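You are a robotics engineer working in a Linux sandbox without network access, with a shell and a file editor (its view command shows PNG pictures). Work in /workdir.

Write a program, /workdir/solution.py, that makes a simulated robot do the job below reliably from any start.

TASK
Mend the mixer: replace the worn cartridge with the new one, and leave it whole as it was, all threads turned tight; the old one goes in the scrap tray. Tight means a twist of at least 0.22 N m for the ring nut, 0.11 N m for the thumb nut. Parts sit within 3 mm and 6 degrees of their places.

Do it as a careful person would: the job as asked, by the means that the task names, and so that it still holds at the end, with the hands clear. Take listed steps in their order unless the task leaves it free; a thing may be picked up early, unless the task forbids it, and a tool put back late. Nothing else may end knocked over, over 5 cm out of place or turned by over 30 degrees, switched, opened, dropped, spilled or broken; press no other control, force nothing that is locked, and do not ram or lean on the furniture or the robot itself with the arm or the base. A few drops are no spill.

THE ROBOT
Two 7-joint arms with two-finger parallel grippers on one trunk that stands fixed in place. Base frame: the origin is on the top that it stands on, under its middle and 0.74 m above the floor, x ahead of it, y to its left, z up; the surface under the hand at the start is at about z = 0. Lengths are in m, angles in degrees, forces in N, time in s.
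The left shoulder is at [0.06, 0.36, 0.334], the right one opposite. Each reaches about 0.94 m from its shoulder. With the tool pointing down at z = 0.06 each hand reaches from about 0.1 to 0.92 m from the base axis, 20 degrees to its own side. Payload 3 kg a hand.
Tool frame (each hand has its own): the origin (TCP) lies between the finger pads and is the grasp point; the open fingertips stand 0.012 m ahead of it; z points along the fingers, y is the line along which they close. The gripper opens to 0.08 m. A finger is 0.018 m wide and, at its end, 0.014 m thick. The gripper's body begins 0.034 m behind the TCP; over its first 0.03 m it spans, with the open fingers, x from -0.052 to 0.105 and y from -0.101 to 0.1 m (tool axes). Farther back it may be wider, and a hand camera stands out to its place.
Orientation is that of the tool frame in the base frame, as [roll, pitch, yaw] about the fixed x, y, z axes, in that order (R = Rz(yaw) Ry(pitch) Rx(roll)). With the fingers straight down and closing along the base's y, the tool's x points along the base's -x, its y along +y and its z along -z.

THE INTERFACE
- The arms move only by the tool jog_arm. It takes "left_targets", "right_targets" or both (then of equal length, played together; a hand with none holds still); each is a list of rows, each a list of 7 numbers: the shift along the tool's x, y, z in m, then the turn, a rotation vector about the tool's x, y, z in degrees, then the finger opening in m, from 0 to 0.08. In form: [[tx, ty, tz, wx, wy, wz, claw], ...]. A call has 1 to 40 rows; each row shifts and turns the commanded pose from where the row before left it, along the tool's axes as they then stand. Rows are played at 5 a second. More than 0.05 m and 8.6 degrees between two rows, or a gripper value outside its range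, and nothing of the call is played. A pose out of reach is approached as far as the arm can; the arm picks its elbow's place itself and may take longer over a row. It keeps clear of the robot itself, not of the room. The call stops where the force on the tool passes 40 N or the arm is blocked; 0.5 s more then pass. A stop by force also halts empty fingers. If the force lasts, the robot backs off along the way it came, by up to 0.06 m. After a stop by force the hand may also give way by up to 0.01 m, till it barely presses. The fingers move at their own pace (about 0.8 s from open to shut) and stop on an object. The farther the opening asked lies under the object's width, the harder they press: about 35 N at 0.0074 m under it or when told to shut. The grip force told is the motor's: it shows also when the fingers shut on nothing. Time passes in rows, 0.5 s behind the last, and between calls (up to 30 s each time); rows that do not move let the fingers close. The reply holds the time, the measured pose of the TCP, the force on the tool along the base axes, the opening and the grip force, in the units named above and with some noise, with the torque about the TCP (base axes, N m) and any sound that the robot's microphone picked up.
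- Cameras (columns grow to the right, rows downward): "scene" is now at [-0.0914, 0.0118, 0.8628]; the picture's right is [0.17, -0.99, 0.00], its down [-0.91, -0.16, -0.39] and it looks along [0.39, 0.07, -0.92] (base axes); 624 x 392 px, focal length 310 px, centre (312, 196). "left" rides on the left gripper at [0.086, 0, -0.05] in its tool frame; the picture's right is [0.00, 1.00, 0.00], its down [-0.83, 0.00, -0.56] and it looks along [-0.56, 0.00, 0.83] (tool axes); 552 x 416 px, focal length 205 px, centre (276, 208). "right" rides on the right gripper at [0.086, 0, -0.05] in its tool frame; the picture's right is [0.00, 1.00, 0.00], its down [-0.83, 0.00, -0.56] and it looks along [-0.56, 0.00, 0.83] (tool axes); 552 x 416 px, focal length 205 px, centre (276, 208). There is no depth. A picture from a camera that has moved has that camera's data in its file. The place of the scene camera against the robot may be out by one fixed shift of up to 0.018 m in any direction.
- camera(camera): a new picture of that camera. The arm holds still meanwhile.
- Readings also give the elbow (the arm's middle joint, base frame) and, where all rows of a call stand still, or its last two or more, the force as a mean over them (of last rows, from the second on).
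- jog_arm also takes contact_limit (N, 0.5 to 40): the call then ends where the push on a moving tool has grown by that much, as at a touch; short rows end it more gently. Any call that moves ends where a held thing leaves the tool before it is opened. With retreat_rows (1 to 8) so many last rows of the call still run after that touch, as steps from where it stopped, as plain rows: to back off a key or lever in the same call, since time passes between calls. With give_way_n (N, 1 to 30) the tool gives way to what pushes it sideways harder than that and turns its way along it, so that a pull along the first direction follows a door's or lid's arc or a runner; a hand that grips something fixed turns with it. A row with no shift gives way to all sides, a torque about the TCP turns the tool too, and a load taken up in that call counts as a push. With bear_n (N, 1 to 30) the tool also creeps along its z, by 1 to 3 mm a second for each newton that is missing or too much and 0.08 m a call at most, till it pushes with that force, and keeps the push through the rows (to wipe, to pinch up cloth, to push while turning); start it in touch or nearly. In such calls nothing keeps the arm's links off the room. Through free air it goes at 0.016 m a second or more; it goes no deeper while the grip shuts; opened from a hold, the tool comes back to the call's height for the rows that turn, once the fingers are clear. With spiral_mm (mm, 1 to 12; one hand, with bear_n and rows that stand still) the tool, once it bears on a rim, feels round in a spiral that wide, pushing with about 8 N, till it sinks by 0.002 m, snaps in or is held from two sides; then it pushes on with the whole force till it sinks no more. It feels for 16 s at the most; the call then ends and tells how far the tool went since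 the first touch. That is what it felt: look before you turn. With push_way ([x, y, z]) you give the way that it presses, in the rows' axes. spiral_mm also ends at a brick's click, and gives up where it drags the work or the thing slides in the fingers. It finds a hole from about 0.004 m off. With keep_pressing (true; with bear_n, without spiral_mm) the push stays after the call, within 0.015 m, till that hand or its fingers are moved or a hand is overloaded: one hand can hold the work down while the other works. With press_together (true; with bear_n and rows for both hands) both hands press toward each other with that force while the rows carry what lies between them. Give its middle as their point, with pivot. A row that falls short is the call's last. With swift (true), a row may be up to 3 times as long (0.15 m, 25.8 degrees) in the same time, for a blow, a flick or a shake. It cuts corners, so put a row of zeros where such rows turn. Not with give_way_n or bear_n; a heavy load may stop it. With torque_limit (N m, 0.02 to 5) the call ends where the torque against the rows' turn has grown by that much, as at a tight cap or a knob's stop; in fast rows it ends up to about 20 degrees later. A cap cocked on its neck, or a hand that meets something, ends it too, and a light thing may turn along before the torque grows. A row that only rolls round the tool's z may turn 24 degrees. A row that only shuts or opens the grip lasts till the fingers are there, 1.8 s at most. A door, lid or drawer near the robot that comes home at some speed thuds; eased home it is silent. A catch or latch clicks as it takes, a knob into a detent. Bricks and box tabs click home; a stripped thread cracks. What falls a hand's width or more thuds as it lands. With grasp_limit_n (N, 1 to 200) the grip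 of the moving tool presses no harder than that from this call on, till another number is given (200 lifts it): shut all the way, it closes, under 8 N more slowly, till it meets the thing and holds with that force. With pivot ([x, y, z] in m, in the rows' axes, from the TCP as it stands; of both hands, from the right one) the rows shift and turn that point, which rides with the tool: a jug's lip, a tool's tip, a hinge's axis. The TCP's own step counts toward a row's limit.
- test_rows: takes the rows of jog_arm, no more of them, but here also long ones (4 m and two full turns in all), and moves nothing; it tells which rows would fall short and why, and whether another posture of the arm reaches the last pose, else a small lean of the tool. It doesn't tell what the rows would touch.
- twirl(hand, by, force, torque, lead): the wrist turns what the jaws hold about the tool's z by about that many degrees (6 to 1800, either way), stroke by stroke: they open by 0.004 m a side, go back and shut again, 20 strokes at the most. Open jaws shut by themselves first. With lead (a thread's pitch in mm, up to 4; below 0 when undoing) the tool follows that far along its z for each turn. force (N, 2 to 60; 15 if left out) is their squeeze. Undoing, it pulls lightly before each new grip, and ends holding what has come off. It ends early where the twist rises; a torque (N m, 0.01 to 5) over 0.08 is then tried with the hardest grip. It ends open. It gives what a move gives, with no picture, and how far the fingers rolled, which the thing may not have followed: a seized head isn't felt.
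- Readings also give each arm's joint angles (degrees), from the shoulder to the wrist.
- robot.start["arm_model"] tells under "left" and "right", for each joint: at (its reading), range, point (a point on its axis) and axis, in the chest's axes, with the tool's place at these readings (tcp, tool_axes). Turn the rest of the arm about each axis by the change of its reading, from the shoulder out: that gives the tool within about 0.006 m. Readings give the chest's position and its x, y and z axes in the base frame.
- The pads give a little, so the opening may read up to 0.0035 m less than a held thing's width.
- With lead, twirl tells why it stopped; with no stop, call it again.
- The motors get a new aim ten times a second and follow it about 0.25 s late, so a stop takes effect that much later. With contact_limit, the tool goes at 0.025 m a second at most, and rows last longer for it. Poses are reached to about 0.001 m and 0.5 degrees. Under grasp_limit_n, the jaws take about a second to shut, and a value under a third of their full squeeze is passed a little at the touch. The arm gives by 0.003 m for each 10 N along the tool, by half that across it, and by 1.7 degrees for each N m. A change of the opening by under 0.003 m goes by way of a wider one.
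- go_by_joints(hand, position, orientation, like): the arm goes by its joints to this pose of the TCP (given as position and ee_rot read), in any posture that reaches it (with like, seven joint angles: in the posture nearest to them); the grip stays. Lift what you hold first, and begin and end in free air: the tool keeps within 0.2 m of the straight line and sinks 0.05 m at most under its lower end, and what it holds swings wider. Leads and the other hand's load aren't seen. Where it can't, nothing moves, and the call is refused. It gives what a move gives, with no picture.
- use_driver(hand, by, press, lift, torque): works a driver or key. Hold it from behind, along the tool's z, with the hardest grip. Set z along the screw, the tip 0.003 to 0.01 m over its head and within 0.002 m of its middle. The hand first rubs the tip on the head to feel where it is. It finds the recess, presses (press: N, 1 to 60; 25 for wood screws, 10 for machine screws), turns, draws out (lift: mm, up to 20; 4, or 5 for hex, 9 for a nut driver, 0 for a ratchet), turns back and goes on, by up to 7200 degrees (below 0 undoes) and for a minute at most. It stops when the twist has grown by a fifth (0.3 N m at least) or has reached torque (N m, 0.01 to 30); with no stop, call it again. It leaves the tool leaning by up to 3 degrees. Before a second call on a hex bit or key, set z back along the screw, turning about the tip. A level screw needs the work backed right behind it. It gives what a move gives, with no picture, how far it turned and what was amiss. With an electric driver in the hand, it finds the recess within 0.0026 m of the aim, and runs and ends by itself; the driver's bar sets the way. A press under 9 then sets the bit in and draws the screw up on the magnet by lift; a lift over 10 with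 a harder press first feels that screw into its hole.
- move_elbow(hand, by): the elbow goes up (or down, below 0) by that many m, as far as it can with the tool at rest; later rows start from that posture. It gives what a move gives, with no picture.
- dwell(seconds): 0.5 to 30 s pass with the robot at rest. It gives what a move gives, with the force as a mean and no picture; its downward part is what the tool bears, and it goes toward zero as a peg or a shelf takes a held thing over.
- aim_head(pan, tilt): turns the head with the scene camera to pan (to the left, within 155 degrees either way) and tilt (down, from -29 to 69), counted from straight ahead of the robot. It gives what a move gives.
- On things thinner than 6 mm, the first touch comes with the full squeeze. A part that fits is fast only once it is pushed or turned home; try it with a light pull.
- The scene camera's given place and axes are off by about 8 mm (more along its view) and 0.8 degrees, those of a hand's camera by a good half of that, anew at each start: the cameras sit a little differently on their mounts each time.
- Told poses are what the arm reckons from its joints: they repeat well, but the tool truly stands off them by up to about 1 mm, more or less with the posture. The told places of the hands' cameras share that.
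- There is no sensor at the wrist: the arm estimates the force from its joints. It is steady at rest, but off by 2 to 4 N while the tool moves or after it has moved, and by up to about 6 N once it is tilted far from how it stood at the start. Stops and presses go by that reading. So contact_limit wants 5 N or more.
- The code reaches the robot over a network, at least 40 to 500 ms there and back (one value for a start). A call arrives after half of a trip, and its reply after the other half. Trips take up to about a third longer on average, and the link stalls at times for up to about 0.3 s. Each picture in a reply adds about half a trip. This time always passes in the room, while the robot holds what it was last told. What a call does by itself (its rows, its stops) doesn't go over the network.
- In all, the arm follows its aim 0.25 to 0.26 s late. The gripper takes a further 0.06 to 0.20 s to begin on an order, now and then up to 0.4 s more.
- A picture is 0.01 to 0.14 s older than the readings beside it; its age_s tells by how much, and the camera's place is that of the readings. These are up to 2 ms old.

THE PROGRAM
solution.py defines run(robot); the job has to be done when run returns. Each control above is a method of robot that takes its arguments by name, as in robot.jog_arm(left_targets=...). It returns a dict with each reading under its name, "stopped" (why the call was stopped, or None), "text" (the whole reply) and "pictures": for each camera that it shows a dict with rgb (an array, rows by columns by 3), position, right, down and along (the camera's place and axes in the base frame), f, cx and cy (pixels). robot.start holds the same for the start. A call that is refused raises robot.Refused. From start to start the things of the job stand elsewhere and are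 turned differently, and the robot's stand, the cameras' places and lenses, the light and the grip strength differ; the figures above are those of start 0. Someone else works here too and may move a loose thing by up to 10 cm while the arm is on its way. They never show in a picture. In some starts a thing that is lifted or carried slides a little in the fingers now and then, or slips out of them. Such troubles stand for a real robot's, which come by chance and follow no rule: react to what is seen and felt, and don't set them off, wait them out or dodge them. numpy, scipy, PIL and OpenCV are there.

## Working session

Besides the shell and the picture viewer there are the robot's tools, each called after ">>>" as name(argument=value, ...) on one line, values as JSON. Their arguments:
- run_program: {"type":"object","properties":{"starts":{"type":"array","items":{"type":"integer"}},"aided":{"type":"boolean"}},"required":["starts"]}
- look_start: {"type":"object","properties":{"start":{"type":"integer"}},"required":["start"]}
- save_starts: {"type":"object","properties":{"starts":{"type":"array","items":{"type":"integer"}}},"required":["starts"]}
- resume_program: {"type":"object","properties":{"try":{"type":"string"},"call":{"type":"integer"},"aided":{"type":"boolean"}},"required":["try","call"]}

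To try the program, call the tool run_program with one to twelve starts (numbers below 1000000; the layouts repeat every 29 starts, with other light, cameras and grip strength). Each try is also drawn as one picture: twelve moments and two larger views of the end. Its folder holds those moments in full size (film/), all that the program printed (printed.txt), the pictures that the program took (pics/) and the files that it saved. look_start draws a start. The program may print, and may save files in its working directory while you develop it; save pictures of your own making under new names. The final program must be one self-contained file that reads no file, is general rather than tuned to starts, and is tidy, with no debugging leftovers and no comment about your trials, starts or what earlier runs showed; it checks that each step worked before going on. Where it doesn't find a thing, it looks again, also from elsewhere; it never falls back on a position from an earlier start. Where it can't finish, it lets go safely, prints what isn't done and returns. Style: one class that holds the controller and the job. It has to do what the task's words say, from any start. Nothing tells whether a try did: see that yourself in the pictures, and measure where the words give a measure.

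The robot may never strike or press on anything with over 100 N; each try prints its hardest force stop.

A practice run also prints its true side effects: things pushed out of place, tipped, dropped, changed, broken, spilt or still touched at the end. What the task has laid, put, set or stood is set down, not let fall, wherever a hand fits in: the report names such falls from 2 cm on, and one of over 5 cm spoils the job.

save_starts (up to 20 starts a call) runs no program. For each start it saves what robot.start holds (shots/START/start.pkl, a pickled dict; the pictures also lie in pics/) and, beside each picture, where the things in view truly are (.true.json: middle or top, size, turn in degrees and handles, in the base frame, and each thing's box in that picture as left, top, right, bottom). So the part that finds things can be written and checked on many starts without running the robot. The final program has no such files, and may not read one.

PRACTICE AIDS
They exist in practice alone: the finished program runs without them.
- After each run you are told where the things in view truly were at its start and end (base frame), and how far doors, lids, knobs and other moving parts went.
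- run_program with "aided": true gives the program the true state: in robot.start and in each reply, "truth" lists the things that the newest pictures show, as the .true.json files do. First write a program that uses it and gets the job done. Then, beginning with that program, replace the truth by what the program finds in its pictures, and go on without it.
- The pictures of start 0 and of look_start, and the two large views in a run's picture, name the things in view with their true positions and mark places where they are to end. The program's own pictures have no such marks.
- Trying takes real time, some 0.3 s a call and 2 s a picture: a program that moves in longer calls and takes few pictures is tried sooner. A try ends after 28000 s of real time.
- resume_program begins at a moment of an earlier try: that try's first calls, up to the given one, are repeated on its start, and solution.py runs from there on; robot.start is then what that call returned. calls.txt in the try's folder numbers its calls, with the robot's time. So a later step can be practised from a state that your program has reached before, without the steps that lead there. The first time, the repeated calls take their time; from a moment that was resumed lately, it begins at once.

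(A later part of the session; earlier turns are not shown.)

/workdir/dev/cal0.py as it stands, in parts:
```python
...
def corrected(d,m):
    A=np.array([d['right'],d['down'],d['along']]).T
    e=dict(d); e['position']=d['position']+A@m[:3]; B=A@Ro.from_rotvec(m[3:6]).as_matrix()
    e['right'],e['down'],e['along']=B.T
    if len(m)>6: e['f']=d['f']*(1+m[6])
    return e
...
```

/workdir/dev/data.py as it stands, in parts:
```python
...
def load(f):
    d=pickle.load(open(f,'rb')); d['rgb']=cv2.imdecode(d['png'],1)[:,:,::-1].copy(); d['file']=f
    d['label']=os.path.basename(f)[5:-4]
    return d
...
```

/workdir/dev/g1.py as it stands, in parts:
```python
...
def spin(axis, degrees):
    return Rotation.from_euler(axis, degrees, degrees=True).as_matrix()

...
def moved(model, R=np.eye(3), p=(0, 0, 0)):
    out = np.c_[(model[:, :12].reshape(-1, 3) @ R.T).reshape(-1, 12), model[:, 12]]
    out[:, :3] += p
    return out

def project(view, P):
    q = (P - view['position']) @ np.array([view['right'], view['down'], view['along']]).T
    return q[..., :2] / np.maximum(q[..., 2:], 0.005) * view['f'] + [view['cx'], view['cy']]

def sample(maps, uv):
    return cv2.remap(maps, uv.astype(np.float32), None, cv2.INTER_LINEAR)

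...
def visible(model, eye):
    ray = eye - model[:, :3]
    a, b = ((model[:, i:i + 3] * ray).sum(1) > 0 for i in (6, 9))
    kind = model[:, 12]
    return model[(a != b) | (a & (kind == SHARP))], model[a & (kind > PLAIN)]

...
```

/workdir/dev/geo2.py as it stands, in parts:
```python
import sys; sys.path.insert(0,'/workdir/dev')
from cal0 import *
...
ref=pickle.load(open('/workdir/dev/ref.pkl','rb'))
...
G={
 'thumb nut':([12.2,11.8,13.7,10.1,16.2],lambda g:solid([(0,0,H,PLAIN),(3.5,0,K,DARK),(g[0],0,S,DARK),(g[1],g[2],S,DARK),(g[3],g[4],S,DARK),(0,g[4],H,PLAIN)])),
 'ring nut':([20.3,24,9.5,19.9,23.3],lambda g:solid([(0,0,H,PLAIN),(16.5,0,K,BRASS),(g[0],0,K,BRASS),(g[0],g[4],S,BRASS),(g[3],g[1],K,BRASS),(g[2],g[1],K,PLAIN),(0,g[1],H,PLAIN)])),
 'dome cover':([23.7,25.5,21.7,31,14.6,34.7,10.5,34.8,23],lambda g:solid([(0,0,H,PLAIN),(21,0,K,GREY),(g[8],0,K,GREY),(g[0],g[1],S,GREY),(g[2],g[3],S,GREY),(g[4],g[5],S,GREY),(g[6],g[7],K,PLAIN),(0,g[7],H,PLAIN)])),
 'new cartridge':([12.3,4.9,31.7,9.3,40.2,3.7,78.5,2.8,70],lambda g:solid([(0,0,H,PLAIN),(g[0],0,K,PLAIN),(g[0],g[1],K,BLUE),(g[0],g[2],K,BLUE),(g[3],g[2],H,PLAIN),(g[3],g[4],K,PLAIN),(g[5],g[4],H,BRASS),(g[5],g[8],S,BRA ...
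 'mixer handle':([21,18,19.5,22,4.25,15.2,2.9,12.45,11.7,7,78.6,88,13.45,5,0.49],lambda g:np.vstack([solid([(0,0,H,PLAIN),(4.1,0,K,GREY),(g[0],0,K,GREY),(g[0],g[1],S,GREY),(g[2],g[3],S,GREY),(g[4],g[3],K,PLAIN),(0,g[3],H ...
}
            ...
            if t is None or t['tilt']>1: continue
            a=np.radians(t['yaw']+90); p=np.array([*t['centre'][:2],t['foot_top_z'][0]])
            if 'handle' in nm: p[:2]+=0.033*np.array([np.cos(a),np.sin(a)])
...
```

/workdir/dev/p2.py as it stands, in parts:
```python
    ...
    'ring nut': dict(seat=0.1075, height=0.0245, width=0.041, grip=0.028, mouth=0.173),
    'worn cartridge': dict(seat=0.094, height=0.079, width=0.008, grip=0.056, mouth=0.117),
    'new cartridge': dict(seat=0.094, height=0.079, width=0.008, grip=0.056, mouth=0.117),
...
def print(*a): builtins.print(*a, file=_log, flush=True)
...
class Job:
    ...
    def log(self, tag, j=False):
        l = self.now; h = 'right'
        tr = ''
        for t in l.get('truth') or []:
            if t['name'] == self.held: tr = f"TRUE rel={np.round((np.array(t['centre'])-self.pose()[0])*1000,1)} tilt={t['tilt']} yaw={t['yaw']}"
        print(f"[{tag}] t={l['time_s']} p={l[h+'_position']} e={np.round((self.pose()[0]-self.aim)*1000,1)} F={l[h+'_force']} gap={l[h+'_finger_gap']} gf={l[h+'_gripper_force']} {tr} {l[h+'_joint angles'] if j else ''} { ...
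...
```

View /workdir/pics/m1.png

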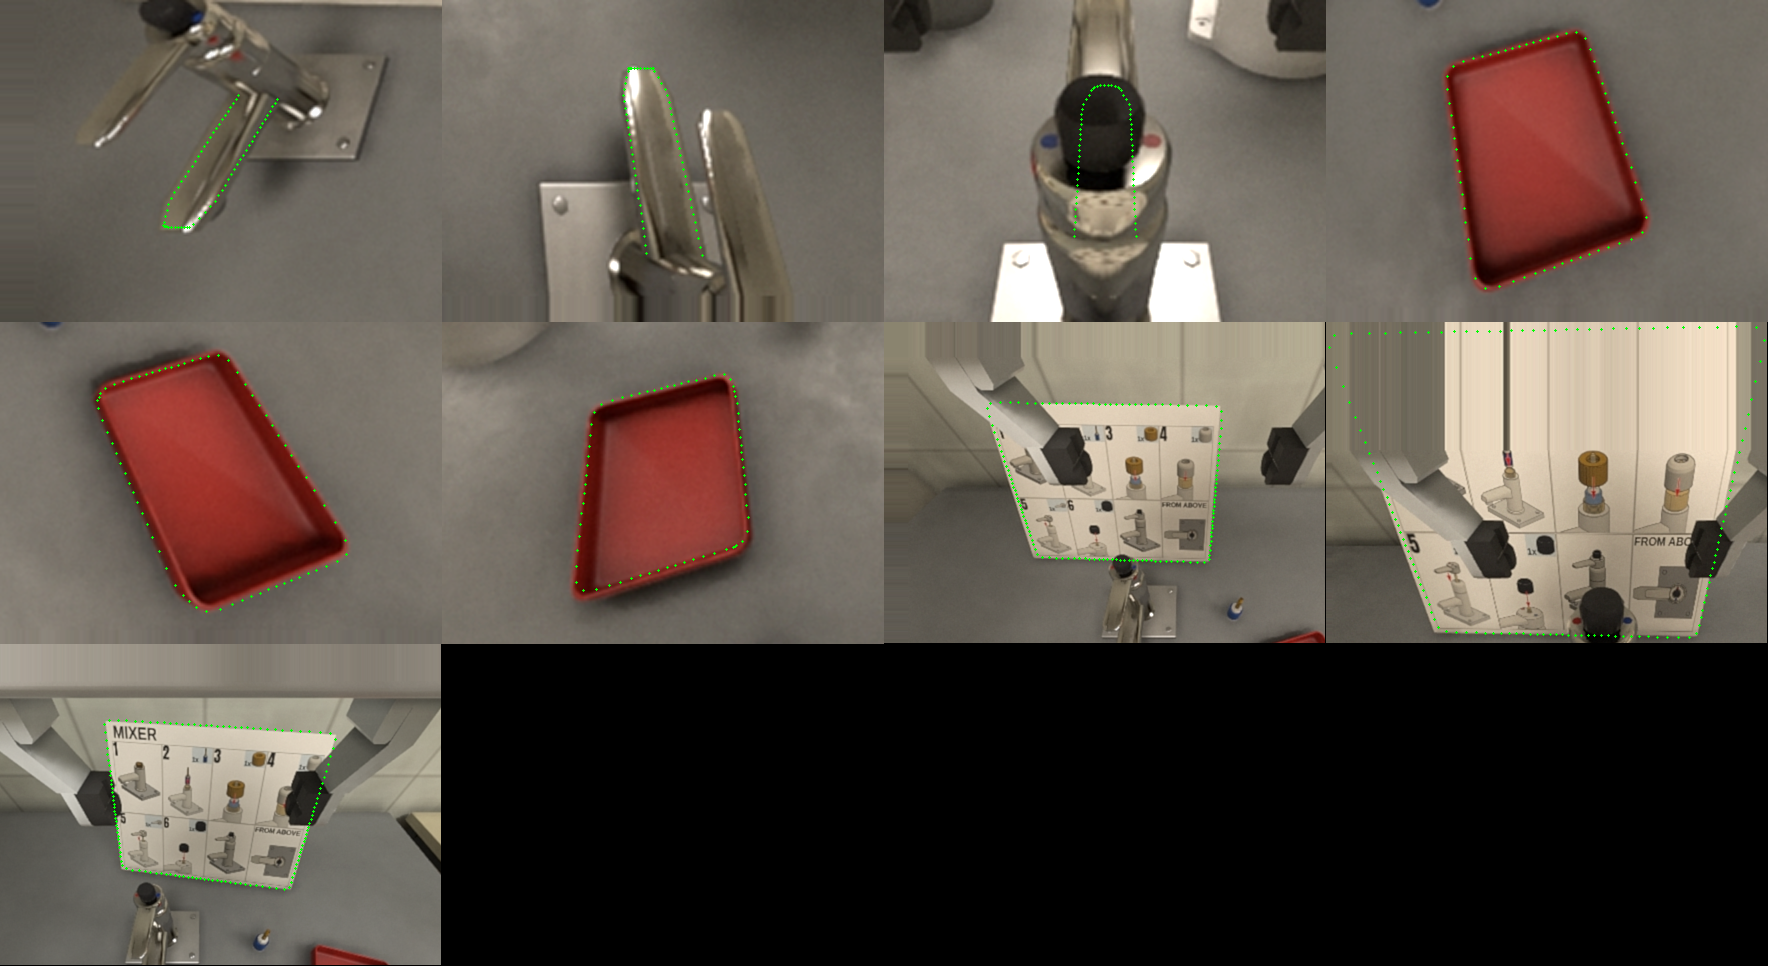

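```bash
cd /workdir; cat > /tmp/a.py <<'E'
import sys; sys.path.insert(0,'/workdir/dev')
from geo2 import *
def chroma(rgb):
    im=np.log(cv2.GaussianBlur(rgb.astype(np.float32),(0,0),0.7)+10)
    c=np.dstack([im.mean(2),im[...,0]-im[...,1],im[...,2]-im[...,1]])
    return c-np.median(c[::4,::4],(0,1))
acc={}
rng=np.random.default_rng(0)
def add(k,d,c,P):
    uv=project(d,P); ok=(uv>2).all(1)&(uv<[549,413]).all(1)
    if ok.sum()<1: return
    acc.setdefault(k,[]).append(np.median(sample(c,uv[ok][None])[0],0))
for r in ref:
    for f in sorted(glob.glob(f'{r}/v*.pkl')):
        lab=os.path.basename(f)[5:-4]
        if lab.split('_')[0] not in ('over1','over2','near','far','left','up','on','cal0'): continue
        d=corrected(load(f),ref[r]); c=chroma(d['rgb'])
        for nm in G:
          for name in ([nm,'worn cartridge'] if 'cart' in nm else [nm]):
            t=tr(d,name)
            if t is None or t['tilt']>1 or (name.replace(' ','') not in lab and not (lab.startswith('over') and nm in('thumb nut','new cartridge'))): continue
            if name=='worn cartridge' and not lab.startswith('left'): continue
            if lab.startswith('on_') and nm not in ('thumb nut','mixer handle'): continue
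            a=np.radians(t['yaw']+90); p=np.array([*t['centre'][:2],t['foot_top_z'][0]]); R=spin('z',t['yaw']+90)
            if 'handle' in nm: p[:2]+=0.033*np.array([np.cos(a),np.sin(a)])
            M=G[nm][1](G[nm][0]); pa=moved(visible(M,R.T@(d['position']-p))[1],R,p)
            for k in set(pa[:,12]): add((name,int(k)),d,c,pa[pa[:,12]==k,:3])
        if lab.startswith('over'):
            t=tr(d,'scrap')
            if t: add(('tray',0),d,c,np.array(t['top'])+rng.uniform(-1,1,(50,3))*[.04,.04,0])
            t=tr(d,'leaflet')
            if t: add(('leaf',0),d,c,np.array([*t['centre'][:2],0])+(np.outer(rng.uniform(-1,1,50),[.2,0,0])+np.outer(rng.uniform(0,.5,50),[0,.14,.27])+[0,-.093,0])@spin('z',t['yaw']).T)
            t=tr(d,'new cartridge')
            if t:
              for q in rng.uniform(-1,1,(3,3))*[.1,.1,0]: add(('table',0),d,c,np.array([*t['centre'][:2],0])+q[None])
np.set_printoptions(precision=2)
for k,v in sorted(acc.items()):
    v=np.array(v); q=np.percentile(v,[2,10,50,90,98],axis=0).T
    print(k,len(v),'l',q[0],'r',q[1],'b',q[2])
E
time python3 /tmp/a.py
```

```text
('dome cover', 9) 93 l [-0.18 -0.17 -0.11 -0.06 -0.02] r [0.01 0.01 0.02 0.02 0.03] b [-0.08 -0.07 -0.06 -0.04 -0.02]
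('leaf', 0) 28 l [0.08 0.24 0.31 0.36 0.37] r [0.02 0.03 0.03 0.04 0.04] b [-0.04 -0.04 -0.03 -0.02 -0.01]
('mixer handle', 4) 121 l [-0.66 -0.59 -0.47 -0.27  0.08] r [0.16 0.36 0.86 1.04 1.1 ] b [-0.11 -0.1  -0.08 -0.06 -0.04]
('mixer handle', 5) 121 l [-0.63 -0.54 -0.38 -0.22  0.08] r [-0.37 -0.34 -0.22 -0.05  0.02] b [-0.1   0.24  0.52  0.61  0.63]
('mixer handle', 9) 122 l [-0.52 -0.14  0.05  0.14  0.23] r [0.01 0.02 0.02 0.04 0.05] b [-0.1  -0.09 -0.08 -0.08 -0.06]
('new cartridge', 5) 132 l [-0.82 -0.72 -0.5  -0.33 -0.21] r [-0.39 -0.33 -0.16 -0.08 -0.05] b [0.14 0.22 0.33 0.48 0.51]
('new cartridge', 6) 130 l [-1.01 -0.92 -0.35 -0.14  0.05] r [0.03 0.11 0.17 0.24 0.25] b [-0.83 -0.74 -0.43 -0.18 -0.04]
('ring nut', 6) 93 l [-0.7  -0.63 -0.54 -0.45 -0.4 ] r [0.2  0.21 0.24 0.25 0.25] b [-0.98 -0.96 -0.91 -0.65 -0.59]
('table', 0) 151 l [-0.4  -0.24 -0.04  0.07  0.22] r [-0.02 -0.01 -0.    0.03  0.09] b [-0.11 -0.02  0.02  0.04  0.06]
('thumb nut', 3) 178 l [-1.05 -0.99 -0.91 -0.84 -0.81] r [0.01 0.01 0.02 0.02 0.03] b [-0.03 -0.03 -0.    0.03  0.04]
('tray', 0) 56 l [-0.62 -0.56 -0.45 -0.34 -0.24] r [0.68 0.83 0.97 1.09 1.11] b [-0.13 -0.11 -0.06 -0.03 -0.01]
('worn cartridge', 5) 26 l [-0.95 -0.82 -0.69 -0.64 -0.63] r [0.34 0.35 0.36 0.38 0.39] b [-0.29 -0.28 -0.27 -0.26 -0.25]
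('worn cartridge', 6) 26 l [-0.96 -0.92 -0.86 -0.73 -0.65] r [0.5  0.54 0.61 0.73 0.79] b [-0.92 -0.9  -0.85 -0.71 -0.49]
real	0m11.877s
user	0m10.627s
sys	0m1.243s
```

```bash
cd /workdir; cut -c1-210 runs/024_start14/log.txt | sed 's/TRUE //' | head -90; grep -h "SHORT" runs/02*/log.txt | head -5; grep -l "fall" runs/02[0-7]*/calls.txt runs/02[0-7]*/printed.txt | head -3
```

```text
[9.2, -41.2, -28.1, 123.1, -18.0, 94.3, -14.0] [-0.0848, 0.4232, 0.6201]
['stopped', 'text', 'taken', 'truth', 'pictures']
[grab thumb nut] t=31.1 p=[0.322, 0.1301, 0.1799] e=[0.  0.1 0.4] F=[0.3, 1.7, 0.4] gap=0.0239 gf=36.1 rel=[ 0.  -0.1 -5.9] tilt=0 yaw=-90.0   
[twirl -981.0 7] t=105.0 p=[0.3218, 0.1297, 0.1819] e=[0. 0. 0.] F=[0.4, 0.7, 0.7] gap=0.0384 gf=0.0 rel=[ 0.2  0.3 -5.9] tilt=0 yaw=171.0 [15.7, 19.2, 47.0, 124.9, -21.5, 43.8, -183.0]  
[twirl -210.0 2] t=122.1 p=[0.3217, 0.1295, 0.1872] e=[0. 0. 0.] F=[0.9, 2.4, 1.5] gap=0.0243 gf=27.2 rel=[ 0.3  0.5 -5.2] tilt=1 yaw=21.0 [5.4, 23.3, 58.0, 124.3, -28.6, 46.5, -208.7]  it has come off its
[pull] t=124.9 p=[0.322, 0.1294, 0.1955] e=[ 0.3 -0.1  0.3] F=[0.7, 2.1, 0.6] gap=0.0239 gf=35.1 rel=[ 0.   0.6 -5.5] tilt=1 yaw=21.0   
[lifted] t=125.6 p=[0.3217, 0.1292, 0.2035] e=[ 0.  -0.3 -0. ] F=[0.5, 1.6, -0.3] gap=0.0239 gf=35.6 rel=[ 0.3 -0.2 -5.5] tilt=1 yaw=21.0   
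park thumb nut (np.float64(0.023432135679121478), array([ 0.28, -0.04]), np.float64(0.03043659140387268))
[over spot] t=136.3 p=[0.28, -0.0402, 0.0599] e=[ 0.  -0.2  0.4] F=[-0.4, 2.5, -0.2] gap=0.0239 gf=35.4 rel=[ 0.   0.2 -5.9] tilt=1 yaw=91.0 [36.4, 12.2, 15.5, 156.7, -15.9, 12.2, 66.7]  
[put] t=139.6 p=[0.2801, -0.04, 0.0144] e=[ 0.1 -0.   0. ] F=[-0.7, 0.9, 1.5] gap=0.0239 gf=35.6 rel=[-0.1  0.  -5.4] tilt=1 yaw=91.0   row 9: TOUCH
   parked (array([ 0.28, -0.04]), 181.0, 0) [ 0.28 -0.04]
[grab mixer handle] t=162.5 p=[0.3222, 0.1299, 0.1566] e=[ 0.2 -0.1 -0.9] F=[0.7, 1.0, 1.3] gap=0.0426 gf=36.1 rel=[-33.2   0.1  -0.6] tilt=0 yaw=-90.0   
[pull] t=165.6 p=[0.3229, 0.1304, 0.1648] e=[ 0.9  0.4 -0.7] F=[-1.2, 1.3, -1.8] gap=0.0426 gf=36.2 rel=[-33.9  -0.4  -0.8] tilt=0 yaw=-90.0  pop 
[lifted] t=167.0 p=[0.3221, 0.1299, 0.2033] e=[ 0.1 -0.1 -0.2] F=[-0.4, 1.0, -0.4] gap=0.0426 gf=36.2 rel=[-33.1   0.1  -0.3] tilt=0 yaw=-90.0   
park mixer handle (np.float64(0.02034114957582718), array([ 0.56, -0.3 ]), np.float64(0.04080324647194436))
[over spot] t=173.3 p=[0.5589, -0.3003, 0.0592] e=[-1.1 -0.3 -0.3] F=[0.4, 1.3, -0.1] gap=0.0426 gf=35.8 rel=[-33.9   0.3  -1.2] tilt=0 yaw=-90.0 [-3.5, 23.0, 9.0, 135.9, -9.6, 21.7, 14.1]  
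[put] t=176.7 p=[0.5591, -0.301, 0.0137] e=[-0.9 -1.   0. ] F=[-0.5, 0.5, 0.5] gap=0.0426 gf=35.9 rel=[-34.1   0.   -0.7] tilt=0 yaw=-90.0   row 9: TOUCH
   parked (array([ 0.558, -0.301]), 0.0, 0) [ 0.56 -0.3 ]
[grab dome cover] t=189.0 p=[0.3217, 0.13, 0.1403] e=[-0.3  0.  -0.2] F=[0.9, 2.0, 0.2] gap=0.0464 gf=35.1 rel=[  0.3   0.  -17.3] tilt=0 yaw=-90.0   
[pull] t=191.4 p=[0.3221, 0.1294, 0.1481] e=[ 0.1 -0.6 -0.4] F=[-0.1, 1.1, -0.6] gap=0.0464 gf=35.8 rel=[ -0.1  -0.4 -17.1] tilt=0 yaw=-90.0  pop 
[lifted] t=193.5 p=[0.3222, 0.1293, 0.2244] e=[ 0.2 -0.7 -0.1] F=[0.2, 2.3, 0.1] gap=0.0464 gf=35.9 rel=[ -0.2  -0.3 -17.4] tilt=0 yaw=-90.0   
park dome cover (np.float64(0.0067151614931120745), array([0.28, 0.3 ]), np.float64(0.01881961721786332))
[over spot] t=197.1 p=[0.2794, 0.3002, 0.0806] e=[-0.6  0.2  0.1] F=[-1.1, 1.0, -0.3] gap=0.0464 gf=35.2 rel=[ -0.4  -0.2 -17.6] tilt=0 yaw=-90.0 [53.0, 46.9, 22.2, 90.5, -22.2, 46.9, 84.0]  
[put] t=200.6 p=[0.2799, 0.3001, 0.0353] e=[-0.1  0.1  0. ] F=[-0.6, 0.9, 0.7] gap=0.0464 gf=35.7 rel=[  0.1  -0.1 -17.3] tilt=0 yaw=-90.0   row 10: TOUCH
   parked (array([0.28, 0.3 ]), 0.0, 0) [0.28 0.3 ]
[grab ring nut] t=210.5 p=[0.3221, 0.1302, 0.1402] e=[0.1 0.2 0. ] F=[-1.0, 0.3, 1.5] gap=0.0395 gf=35.5 rel=[ -0.1  -0.2 -20.2] tilt=0 yaw=-90.0   
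[twirl -840.0 6] t=276.4 p=[0.3218, 0.1303, 0.1429] e=[0. 0. 0.] F=[0.9, 0.2, 0.8] gap=0.0597 gf=0.1 rel=[  0.2  -0.3 -19.9] tilt=0 yaw=30.0 [22.0, 23.0, 39.6, 125.2, -21.9, 39.2, -43.5]  
[twirl -350.0 3] t=300.4 p=[0.3217, 0.1294, 0.147] e=[0. 0. 0.] F=[-1.9, 1.3, 1.3] gap=0.0399 gf=27.8 rel=[  0.3   0.6 -18. ] tilt=0 yaw=20.0 [-2.0, 39.6, 66.1, 122.9, -49.4, 50.6, -195.7]  it has come off
[pull] t=302.6 p=[0.3221, 0.1292, 0.1553] e=[ 0.4 -0.2  0.3] F=[0.7, 0.1, -0.6] gap=0.0399 gf=35.8 rel=[ -0.1  -0.2 -18.3] tilt=0 yaw=20.0   
[lifted] t=304.6 p=[0.3221, 0.1294, 0.217] e=[ 0.4  0.  -0. ] F=[-0.4, 1.9, -0.3] gap=0.0399 gf=35.5 rel=[ -0.1   0.6 -18. ] tilt=0 yaw=20.0   
park ring nut (np.float64(0.004883348143161381), array([ 0.24, -0.02]), np.float64(0.011721359549995966))
[over spot] t=314.9 p=[0.2398, -0.0206, 0.0731] e=[-0.2 -0.6  0.1] F=[0.6, 0.5, -0.1] gap=0.0399 gf=35.1 rel=[  0.2   0.6 -18.1] tilt=0 yaw=91.0 [-34.3, -35.7, 109.8, 152.1, 69.4, 35.7, 14.0]  
[put] t=318.1 p=[0.2401, -0.021, 0.03] e=[ 0.1 -1.   0. ] F=[-1.5, 2.2, 2.3] gap=0.0399 gf=36.4 rel=[ -0.1   0.  -18. ] tilt=0 yaw=90.0   row 8: TOUCH
   parked (array([ 0.24 , -0.021]), 180.0, 0) [ 0.24 -0.02]
[grab worn cartridge] t=327.4 p=[0.3213, 0.1306, 0.1503] e=[-0.7  0.6  0.3] F=[-0.3, 1.4, 1.7] gap=0.0072 gf=36.8 rel=[  0.7  -0.6 -16.3] tilt=0 yaw=-90.0   
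[pull] t=330.0 p=[0.3215, 0.1305, 0.1581] e=[-0.5  0.5  0.1] F=[-0.5, 1.4, -0.7] gap=0.0072 gf=35.7 rel=[  0.5  -0.5 -17.1] tilt=0 yaw=-90.0   
[lifted] t=331.4 p=[0.3215, 0.1298, 0.1897] e=[-0.5 -0.2  0.7] F=[-0.7, 0.3, -0.4] gap=0.0072 gf=36.2 rel=[  0.5   0.2 -16.7] tilt=0 yaw=-90.0   
[over spot] t=335.6 p=[0.4141, -0.1474, 0.1054] e=[ 0.1 -0.4  0.4] F=[-1.4, 1.3, 1.0] gap=0.0072 gf=35.5 rel=[  0.9   0.4 -17.4] tilt=0 yaw=-90.0 [-65.3, -29.6, 105.2, 149.5, 55.3, 35.4, -7.7]  
[put] t=338.7 p=[0.4146, -0.1469, 0.0602] e=[0.6 0.1 0. ] F=[-0.3, 1.4, 0.7] gap=0.0072 gf=36.1 rel=[  0.4  -0.1 -16.2] tilt=0 yaw=-90.0   row 8: TOUCH
   parked (array([ 0.415, -0.147]), 0.0, 0) [ 0.414 -0.147]
pick new cartridge [0.362 0.006] -30 0.0294
[grab new cartridge] t=350.0 p=[0.362, 0.0067, 0.0557] e=[ 0.   0.7 -0.3] F=[-0.4, 1.2, 0.8] gap=0.0072 gf=36.6 rel=[  0.    0.3 -15.7] tilt=0 yaw=154.0   
[lifted] t=351.0 p=[0.3619, 0.0066, 0.0963] e=[-0.1  0.6  0.3] F=[-1.0, 1.0, -0.3] gap=0.0072 gf=35.5 rel=[  0.1  -0.6 -16.3] tilt=0 yaw=154.0   
[over] t=354.6 p=[0.3221, 0.1307, 0.1844] e=[ 0.1  0.7 -0.6] F=[-0.3, 1.0, 0.6] gap=0.0072 gf=35.5 rel=[  0.9   0.3 -16.4] tilt=0 yaw=-176.0 [-50.4, -37.1, 108.5, 122.3, 44.9, 54.0, 32.2]  
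[in 20.8] t=356.6 p=[0.3223, 0.1303, 0.1708] e=[0.3 0.3 0. ] F=[-0.7, 2.1, 0.9] gap=0.0072 gf=36.3 rel=[  0.7   0.7 -15.8] tilt=0 yaw=-176.0   row 7: TOUCH
[STOP] t=359.7 p=[0.3217, 0.1305, 0.1498] e=[0. 0. 0.] F=[-1.2, 0.2, 1.1] gap=0.0072 gf=35.9 rel=[  0.3  -0.5 -15.8] tilt=0 yaw=-175.0 [-54.1, -39.7, 113.5, 122.5, 48.8, 51.3, 29.9]  row 5: it sank and bea
stopped in row 5 (right hand): it sank and bears again, or is held from two sides; the commanded pose is now the measured one
[spiral] t=359.7 p=[0.3217, 0.1305, 0.1498] e=[0. 0. 0.] F=[-1.2, 0.2, 1.1] gap=0.0072 gf=35.9 rel=[  0.3  -0.5 -15.8] tilt=0 yaw=-175.0   row 5: it sank and bears again, or is held from two sides
[in -0.2] t=360.7 p=[0.3218, 0.1305, 0.1498] e=[0.1 0.  0. ] F=[-0.4, 0.6, 1.4] gap=0.0072 gf=35.7 rel=[  0.2  -0.5 -15.8] tilt=0 yaw=-175.0   row 1: TOUCH
[press] t=361.9 p=[0.3219, 0.1306, 0.1496] e=[0.2 0.1 3.8] F=[-3.2, -2.7, 11.2] gap=0.0072 gf=36.2 rel=[  0.1   0.4 -16.6] tilt=0 yaw=-175.0   
pick ring nut [ 0.24  -0.021] -20 0.029599999999999998
[grab ring nut] t=373.1 p=[0.2398, -0.0209, 0.0273] e=[-0.2  0.1 -0.7] F=[0.1, 0.9, 1.1] gap=0.0395 gf=36.0 rel=[  0.2  -0.1 -15.3] tilt=0 yaw=90.0   
[lifted] t=374.2 p=[0.2402, -0.0207, 0.0682] e=[0.2 0.3 0.2] F=[-1.0, 2.4, 0.5] gap=0.0395 gf=35.7 rel=[ -0.2  -0.3 -15.2] tilt=0 yaw=90.0   
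[over] t=378.4 p=[0.3223, 0.1304, 0.2121] e=[ 0.3  0.4 -0.9] F=[-1.3, 1.1, -0.3] gap=0.0395 gf=35.7 rel=[ -0.3  -0.4 -15.1] tilt=0 yaw=110.0 [-49.1, -31.2, 107.1, 122.5, 37.8, 53.9, 36.4]  
[in -0.8] t=384.4 p=[0.3218, 0.1299, 0.1392] e=[-0.2 -0.1  0. ] F=[-0.2, 0.9, 1.4] gap=0.0395 gf=36.2 rel=[  0.2   0.1 -15.2] tilt=0 yaw=110.0   row 26: TOUCH
SLIDE ring nut 386.4 1 [] [0.5 0.3 5.7] 0 0 [0.3223, 0.1297, 0.1448] 0.0505
[twirl 970.0 6] t=456.8 p=[0.3221, 0.1301, 0.141] e=[0. 0. 0.] F=[-1.6, 1.3, 0.2] gap=0.0597 gf=0.1 rel=[ -0.1  -0.1 -21. ] tilt=0 yaw=-144.0 [-49.8, -51.2, 107.0, 121.1, 60.6, 59.2, 93.4]  
[twirl 113.0 3] t=485.6 p=[0.3221, 0.1297, 0.1405] e=[0. 0. 0.] F=[-0.3, 0.6, 1.3] gap=0.0589 gf=0.1 rel=[ -0.1   0.3 -21.5] tilt=0 yaw=92.0 [-66.7, -29.1, 128.2, 123.9, 33.9, 43.1, -3.4]  the twist at the
[STOP] t=487.6 p=[0.322, 0.1297, 0.1405] e=[0. 0. 0.] F=[1.0, 0.3, 0.7] gap=0.0388 gf=35.9 rel=[  0.    0.3 -21.5] tilt=0 yaw=91.0 [-66.5, -29.2, 128.0, 123.9, 34.1, 43.2, -3.1]  row 2: the torque grew by 
stopped in row 2 (right hand): the torque grew by the amount asked; the commanded pose is now the measured one
proof 0.29999999999997584
pick dome cover [0.28 0.3 ] 10 0.020979815473516114
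[grab dome cover] t=499.3 p=[0.2802, 0.3001, 0.036] e=[0.2 0.1 0.5] F=[-0.5, 1.7, 2.1] gap=0.046 gf=36.1 rel=[ -0.2  -0.1 -18. ] tilt=0 yaw=-90.0   
[lifted] t=500.3 p=[0.2804, 0.3001, 0.0751] e=[ 0.4  0.1 -0.4] F=[-1.0, 1.9, -0.6] gap=0.0464 gf=35.5 rel=[  0.6  -0.1 -19.1] tilt=0 yaw=-90.0   
[over] t=504.5 p=[0.3216, 0.1298, 0.2211] e=[-0.4 -0.2  0.6] F=[-0.3, 1.8, 1.7] gap=0.046 gf=35.9 rel=[  0.4   0.2 -19.1] tilt=0 yaw=-100.0 [-60.9, -17.5, 121.0, 123.8, 20.4, 48.7, 47.7]  
[in 1.3] t=510.8 p=[0.3216, 0.1299, 0.1418] e=[-0.4 -0.1  0. ] F=[-1.2, 1.4, 1.1] gap=0.046 gf=35.2 rel=[  0.4   0.1 -18.8] tilt=0 yaw=-100.0  snap row 28: TOUCH
[press] t=512.0 p=[0.3216, 0.13, 0.1418] e=[-0.4  0.   4. ] F=[-2.8, -5.0, 10.8] gap=0.046 gf=35.5 rel=[  0.4   0.  -18.8] tilt=0 yaw=-100.0   
pick mixer handle [ 0.558 -0.301] 0.0 0.03
[grab mixer handle] t=526.3 p=[0.5585, -0.3006, 0.0142] e=[ 0.5  0.4 -0.3] F=[-1.1, 1.8, 0.6] gap=0.0426 gf=36.0 rel=[-33.5  -0.4  -1.2] tilt=0 yaw=-90.0   
[lifted] t=527.5 p=[0.5581, -0.3005, 0.0541] e=[ 0.1  0.5 -0.4] F=[-1.3, 1.6, 0.9] gap=0.0426 gf=35.9 rel=[-33.1  -0.5  -1.1] tilt=0 yaw=-90.0   
[over] t=534.5 p=[0.3223, 0.1299, 0.1996] e=[ 0.3 -0.1  0.1] F=[-2.1, 0.8, 0.2] gap=0.0426 gf=36.2 rel=[-33.3   0.1  -0.6] tilt=0 yaw=-90.0 [-0.9, 25.9, 65.0, 123.6, -31.4, 49.3, 83.6]  
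[in -0.4] t=538.5 p=[0.3219, 0.1298, 0.1571] e=[-0.1 -0.2  0. ] F=[-3.8, 0.7, -0.2] gap=0.0426 gf=36.5 rel=[-32.9   0.2  -1.1] tilt=0 yaw=-90.0  snap row 16: TOUCH
[press] t=539.7 p=[0.3219, 0.1298, 0.1571] e=[-0.1 -0.2  4. ] F=[-4.0, -2.1, 8.6] gap=0.0426 gf=36.0 rel=[-32.9   0.2  -1.1] tilt=0 yaw=-90.0   
pick thumb nut [ 0.28 -0.04] 0 0.03
[grab thumb nut] t=551.4 p=[0.2802, -0.0401, 0.0143] e=[ 0.2 -0.1 -0.2] F=[-0.9, 0.7, 0.5] gap=0.0239 gf=36.4 rel=[-0.2  0.1 -5.3] tilt=0 yaw=91.0   
[lifted] t=552.5 p=[0.2797, -0.0395, 0.0545] e=[-0.3  0.5 -0. ] F=[-0.8, 1.2, -0.8] gap=0.0239 gf=36.1 rel=[ 0.3  0.5 -5.5] tilt=0 yaw=91.0   
[over] t=557.1 p=[0.3216, 0.1295, 0.1995] e=[-0.4 -0.5  0. ] F=[-0.5, 1.4, 0.0] gap=0.0239 gf=36.3 rel=[-0.6  0.5 -5.5] tilt=0 yaw=92.0 [-58.7, -23.0, 118.8, 123.9, 27.5, 48.0, 42.5]  
[in 0.2] t=559.3 p=[0.3224, 0.1298, 0.1827] e=[ 0.4 -0.2  0. ] F=[-0.2, 1.6, 2.1] gap=0.0239 gf=36.2 rel=[-0.4  0.2 -5.7] tilt=0 yaw=92.0   row 7: TOUCH
[twirl 970.0 6] t=623.8 p=[0.322, 0.1297, 0.1808] e=[0. 0. 0.] F=[-0.1, 1.6, 1.1] gap=0.0384 gf=0.0 rel=[ 0.   0.3 -6.8] tilt=0 yaw=-158.0 [-46.0, -50.7, 100.8, 121.0, 58.3, 63.3, 95.5]  
[twirl 113.0 3] t=650.8 p=[0.3221, 0.1299, 0.1808] e=[0. 0. 0.] F=[-1.5, 1.7, 0.4] gap=0.038 gf=0.0 rel=[-0.1  0.1 -6.8] tilt=0 yaw=91.0 [-58.5, -26.8, 118.8, 124.3, 33.0, 46.5, -2.5]  the twist at the wri
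[STOP] t=652.7 p=[0.3222, 0.1299, 0.1808] e=[0. 0. 0.] F=[0.8, 1.3, 0.3] gap=0.0239 gf=35.6 rel=[-0.2  0.1 -6.8] tilt=0 yaw=91.0 [-58.4, -26.8, 118.7, 124.3, 33.1, 46.6, -2.4]  row 2: the torque grew by th
stopped in row 2 (right hand): the torque grew by the amount asked; the commanded pose is now the measured one
proof 0.20000000000005258
[SHORT] t=537.5 p=[0.5215, -0.3196, 0.2004] e=[3.5 1.4 0.4] F=[-1.4, 1.3, 1.5] gap=0.0684 gf=0.0  [13.2, -2.4, -8.2, 143.1, -0.5, 39.5, 4.9]  
[SHORT] t=381.1 p=[0.5377, -0.3201, 0.203] e=[-0.3 -0.1  3. ] F=[-0.6, 1.6, -0.4] gap=0.0612 gf=0.0  [-8.7, -0.4, 13.6, 140.3, -0.4, 40.1, 5.3]  
[SHORT] t=216.5 p=[0.4828, -0.26, 0.1034] e=[ 2.8 -0.  -2.1] F=[0.0, 0.5, -0.5] gap=0.0464 gf=36.6 TRUE rel=[ -0.8   0.  -17.4] tilt=0 yaw=-90.0 [-23.3, 10.0, 34.0, 149.4, -13.8, 23.2, 23.1]  
[SHORT] t=358.9 p=[0.5637, -0.0757, 0.1809] e=[2.7 1.3 0.9] F=[-0.1, 1.0, 1.4] gap=0.0797 gf=0.1  [22.6, 16.6, 7.0, 120.7, -2.9, 42.7, 31.2]  
[SHORT] t=190.5 p=[0.4489, -0.304, 0.1816] e=[2.9 0.  1.6] F=[-0.4, 0.5, -1.4] gap=0.0797 gf=0.0  [-16.0, -12.2, 25.7, 156.9, 9.5, 34.1, 1.3]  
runs/027_start13/printed.txt
```

```bash
cd /workdir; grep -h -i "fall\|short" runs/027_start13/printed.txt runs/026_start13/printed.txt runs/020_start8/printed.txt runs/021_start8/printed.txt runs/02[0-1]*/log.txt 2>/dev/null | cut -c1-500 | head -12; head -c 1500 runs/027_start13/calls.txt; cat runs/024_start23/log.txt | tail -8 | cut -c1-300; cat runs/023_start5/printed.txt | tail -8 | cut -c1-300
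```

```text
0 90 right hand would fall short: row 6, 7, 8 (row 6: the arm is stretched; short by 0.008 m and 0.0 degrees; no clear posture reaches the last pose from here; it does with the tool turned by [0.0, -21.0, -21.0] degrees about the base axes)
1 1.5 s go_by_joints
2 4.9 s jog_arm
3 7.0 s jog_arm
4 7.4 s test_rows
5 9.0 s jog_arm
6 10.2 s jog_arm
7 15.8 s jog_arm
8 17.6 s jog_arm
9 17.9 s test_rows
10 18.9 s jog_arm
11 20.1 s jog_arm
12 25.6 s jog_arm
13 27.5 s jog_arm
14 27.8 s test_rows
15 31.2 s jog_arm
16 32.3 s jog_arm
17 33.6 s jog_arm
18 34.8 s jog_arm
19 35.1 s test_rows
20 36.2 s jog_arm
21 38.1 s jog_arm
22 45.7 s jog_arm
23 47.5 s jog_arm
24 48.0 s test_rows
25 49.8 s jog_arm
26 52.2 s jog_arm
27 59.1 s jog_arm
28 61.0 s jog_arm
29 61.3 s test_rows
30 62.6 s jog_arm
31 64.5 s jog_arm
32 72.0 s jog_arm
33 73.9 s jog_arm
34 74.3 s test_rows
35 76.3 s jog_arm
36 77.5 s jog_arm
37 83.0 s jog_arm
38 85.0 s jog_arm
39 85.4 s test_rows
40 87.7 s jog_arm
41 88.9 s jog_arm
42 94.3 s jog_arm
43 96.3 s jog_arm
44 96.7 s test_rows
45 99.1 s jog_arm
46 102.3 s jog_arm
47 102.7 s test_rows
48 104.3 s jog_arm
49 105.6 s jog_arm
50 111.2 s jog_arm
51 113.1 s jog_arm
52 113.4 s test_rows
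53 114.4 s jog_arm
54 115.7 s jog_arm
55 121.3 s jog_arm
56 123.1 s jog_arm
57 123.5 s test_rows
58 124.8 s jog_arm
59 126.0 s jog_arm
60 131.1 s jog_arm
61 132.7 s jog_arm
62 133.0 s test_rows
63 136.1 s jog_arm
64 137.5 s jog_arm
65 143.1 s jog_arm
66 144.9 s jog_arm
67 145.3 s test_rows
68 146.6 s jog_arm
69 147.8 s jog_arm
70 153.3 s jog_arm
71 155.1 s jog_arm
72 155.4 s test_rows
73 156.7 s jog_arm
74 158.0 s jog_arm
75 162.9 s jog_arm
76 164.5 s jog_arm
77 164.9 s test_rows
78 166.1 s jog_arm
79 167.4 s jog_arm
80 171.8 s jog_arm
81[pull] t=206.7 p=[0.3723, 0.1799, 0.149] e=[ 0.3 -0.1  0.5] F=[2.2, 1.1, -1.4] gap=0.0465 gf=34.6 TRUE rel=[ -0.3   0.1 -18. ] tilt=0 yaw=-90.0   
[lifted] t=209.0 p=[0.3721, 0.1791, 0.2249] e=[ 0.1 -0.9  0.4] F=[0.1, 0.5, -2.9] gap=0.0465 gf=34.9 TRUE rel=[ -0.1  -0.1 -17.9] tilt=0 yaw=-90.0   
park dome cover (np.float64(0.017322447963955188), array([0.16, 0.16]), np.float64(0.02584010022264713))
SLIDE dome cover 213.9 17 [] [ 2.8  9.5 41.1] 145 168 [0.1599, 0.1605, 0.081] 0.0
[STOP] t=213.9 p=[0.1599, 0.1605, 0.081] e=[0. 0. 0.] F=[1.6, -1.1, -0.4] gap=0.0 gf=27.4 TRUE rel=[ -2.9   9.5 -59. ] tilt=168 yaw=55.0 [74.8, 22.4, 4.0, 131.1, -3.3, 26.5, 81.7]  row 17: the held thing left the tool
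stopped in row 17 (right hand): the held thing left the tool; the commanded pose is now the measured one
TROUBLE stopped in row 17 (right hand): the held thing left the tool; the commanded pose is now the measured one dome cover 213.9 [0.1599, 0.1605, 0.081]
[{'name': 'dome cover', 'centre': [0.156, 0.172, 0.018], 'size': [0.048, 0.048, 0.036], 'yaw': 55.0, 'tilt': 180, 'foot_top_z': [0.0, 0.036]}]
[grab ring nut] t=213.9 p=[0.3718, 0.1799, 0.1402] e=[-0.2 -0.1  0. ] F=[0.0, -0.7, 1.6] gap=0.0396 gf=32.5 TRUE rel=[  0.2   0.1 -20.2] tilt=0 yaw=-90.0   
[twirl -840.0 6] t=279.0 p=[0.3722, 0.1798, 0.1439] e=[0. 0. 0.] F=[-0.3, -1.2, 1.2] gap=0.0602 gf=0.2 TRUE rel=[ -0.2   0.2 -20.9] tilt=0 yaw=31.0 [30.6, 30.8, 31.2, 110.3, -21.9, 44.5, -46.5]  
[twirl -340.0 3] t=302.1 p=[0.3729, 0.1787, 0.1465] e=[0. 0. 0.] F=[0.3, -0.2, -1.2] gap=0.0398 gf=33.2 TRUE rel=[ -0.9   1.3 -16.5] tilt=0 yaw=11.0 [8.8, 44.0, 57.2, 108.2, -46.1, 54.4, -192.7]  it has come off its thread and is still held
[pull] t=304.5 p=[0.373, 0.1785, 0.1545] e=[ 0.1 -0.2  0. ] F=[-0.1, -0.8, -0.5] gap=0.0398 gf=33.4 TRUE rel=[  0.    0.5 -17.5] tilt=0 yaw=11.0   
[STOP] t=307.1 p=[0.3728, 0.1788, 0.2173] e=[0. 0. 0.] F=[0.2, -2.1, -1.3] gap=0.0 gf=25.0 TRUE rel=[ -1.8   2.2 -91.3] tilt=9 yaw=5.0 [4.6, 38.4, 63.7, 107.2, -40.1, 60.2, -196.0]  row 7: the held thing left the tool
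stopped in row 7 (right hand): the held thing left the tool; the commanded pose is now the measured one
TROUBLE lift
[{'name': 'new cartridge', 'centre': [0.337, 0.073, 0.04], 'size': [0.025, 0.025, 0.079], 'yaw': 30.0, 'tilt': 0, 'foot_top_z': [0.0, 0.079]}, {'name': 'ring nut', 'centre': [0.371, 0.181, 0.126], 'size': [0.041, 0.041, 0.024], 'yaw': 5.0, 'tilt': 9, 'foot_top_z': [0.11, 0.143]}, {'name': 'dome cove
```

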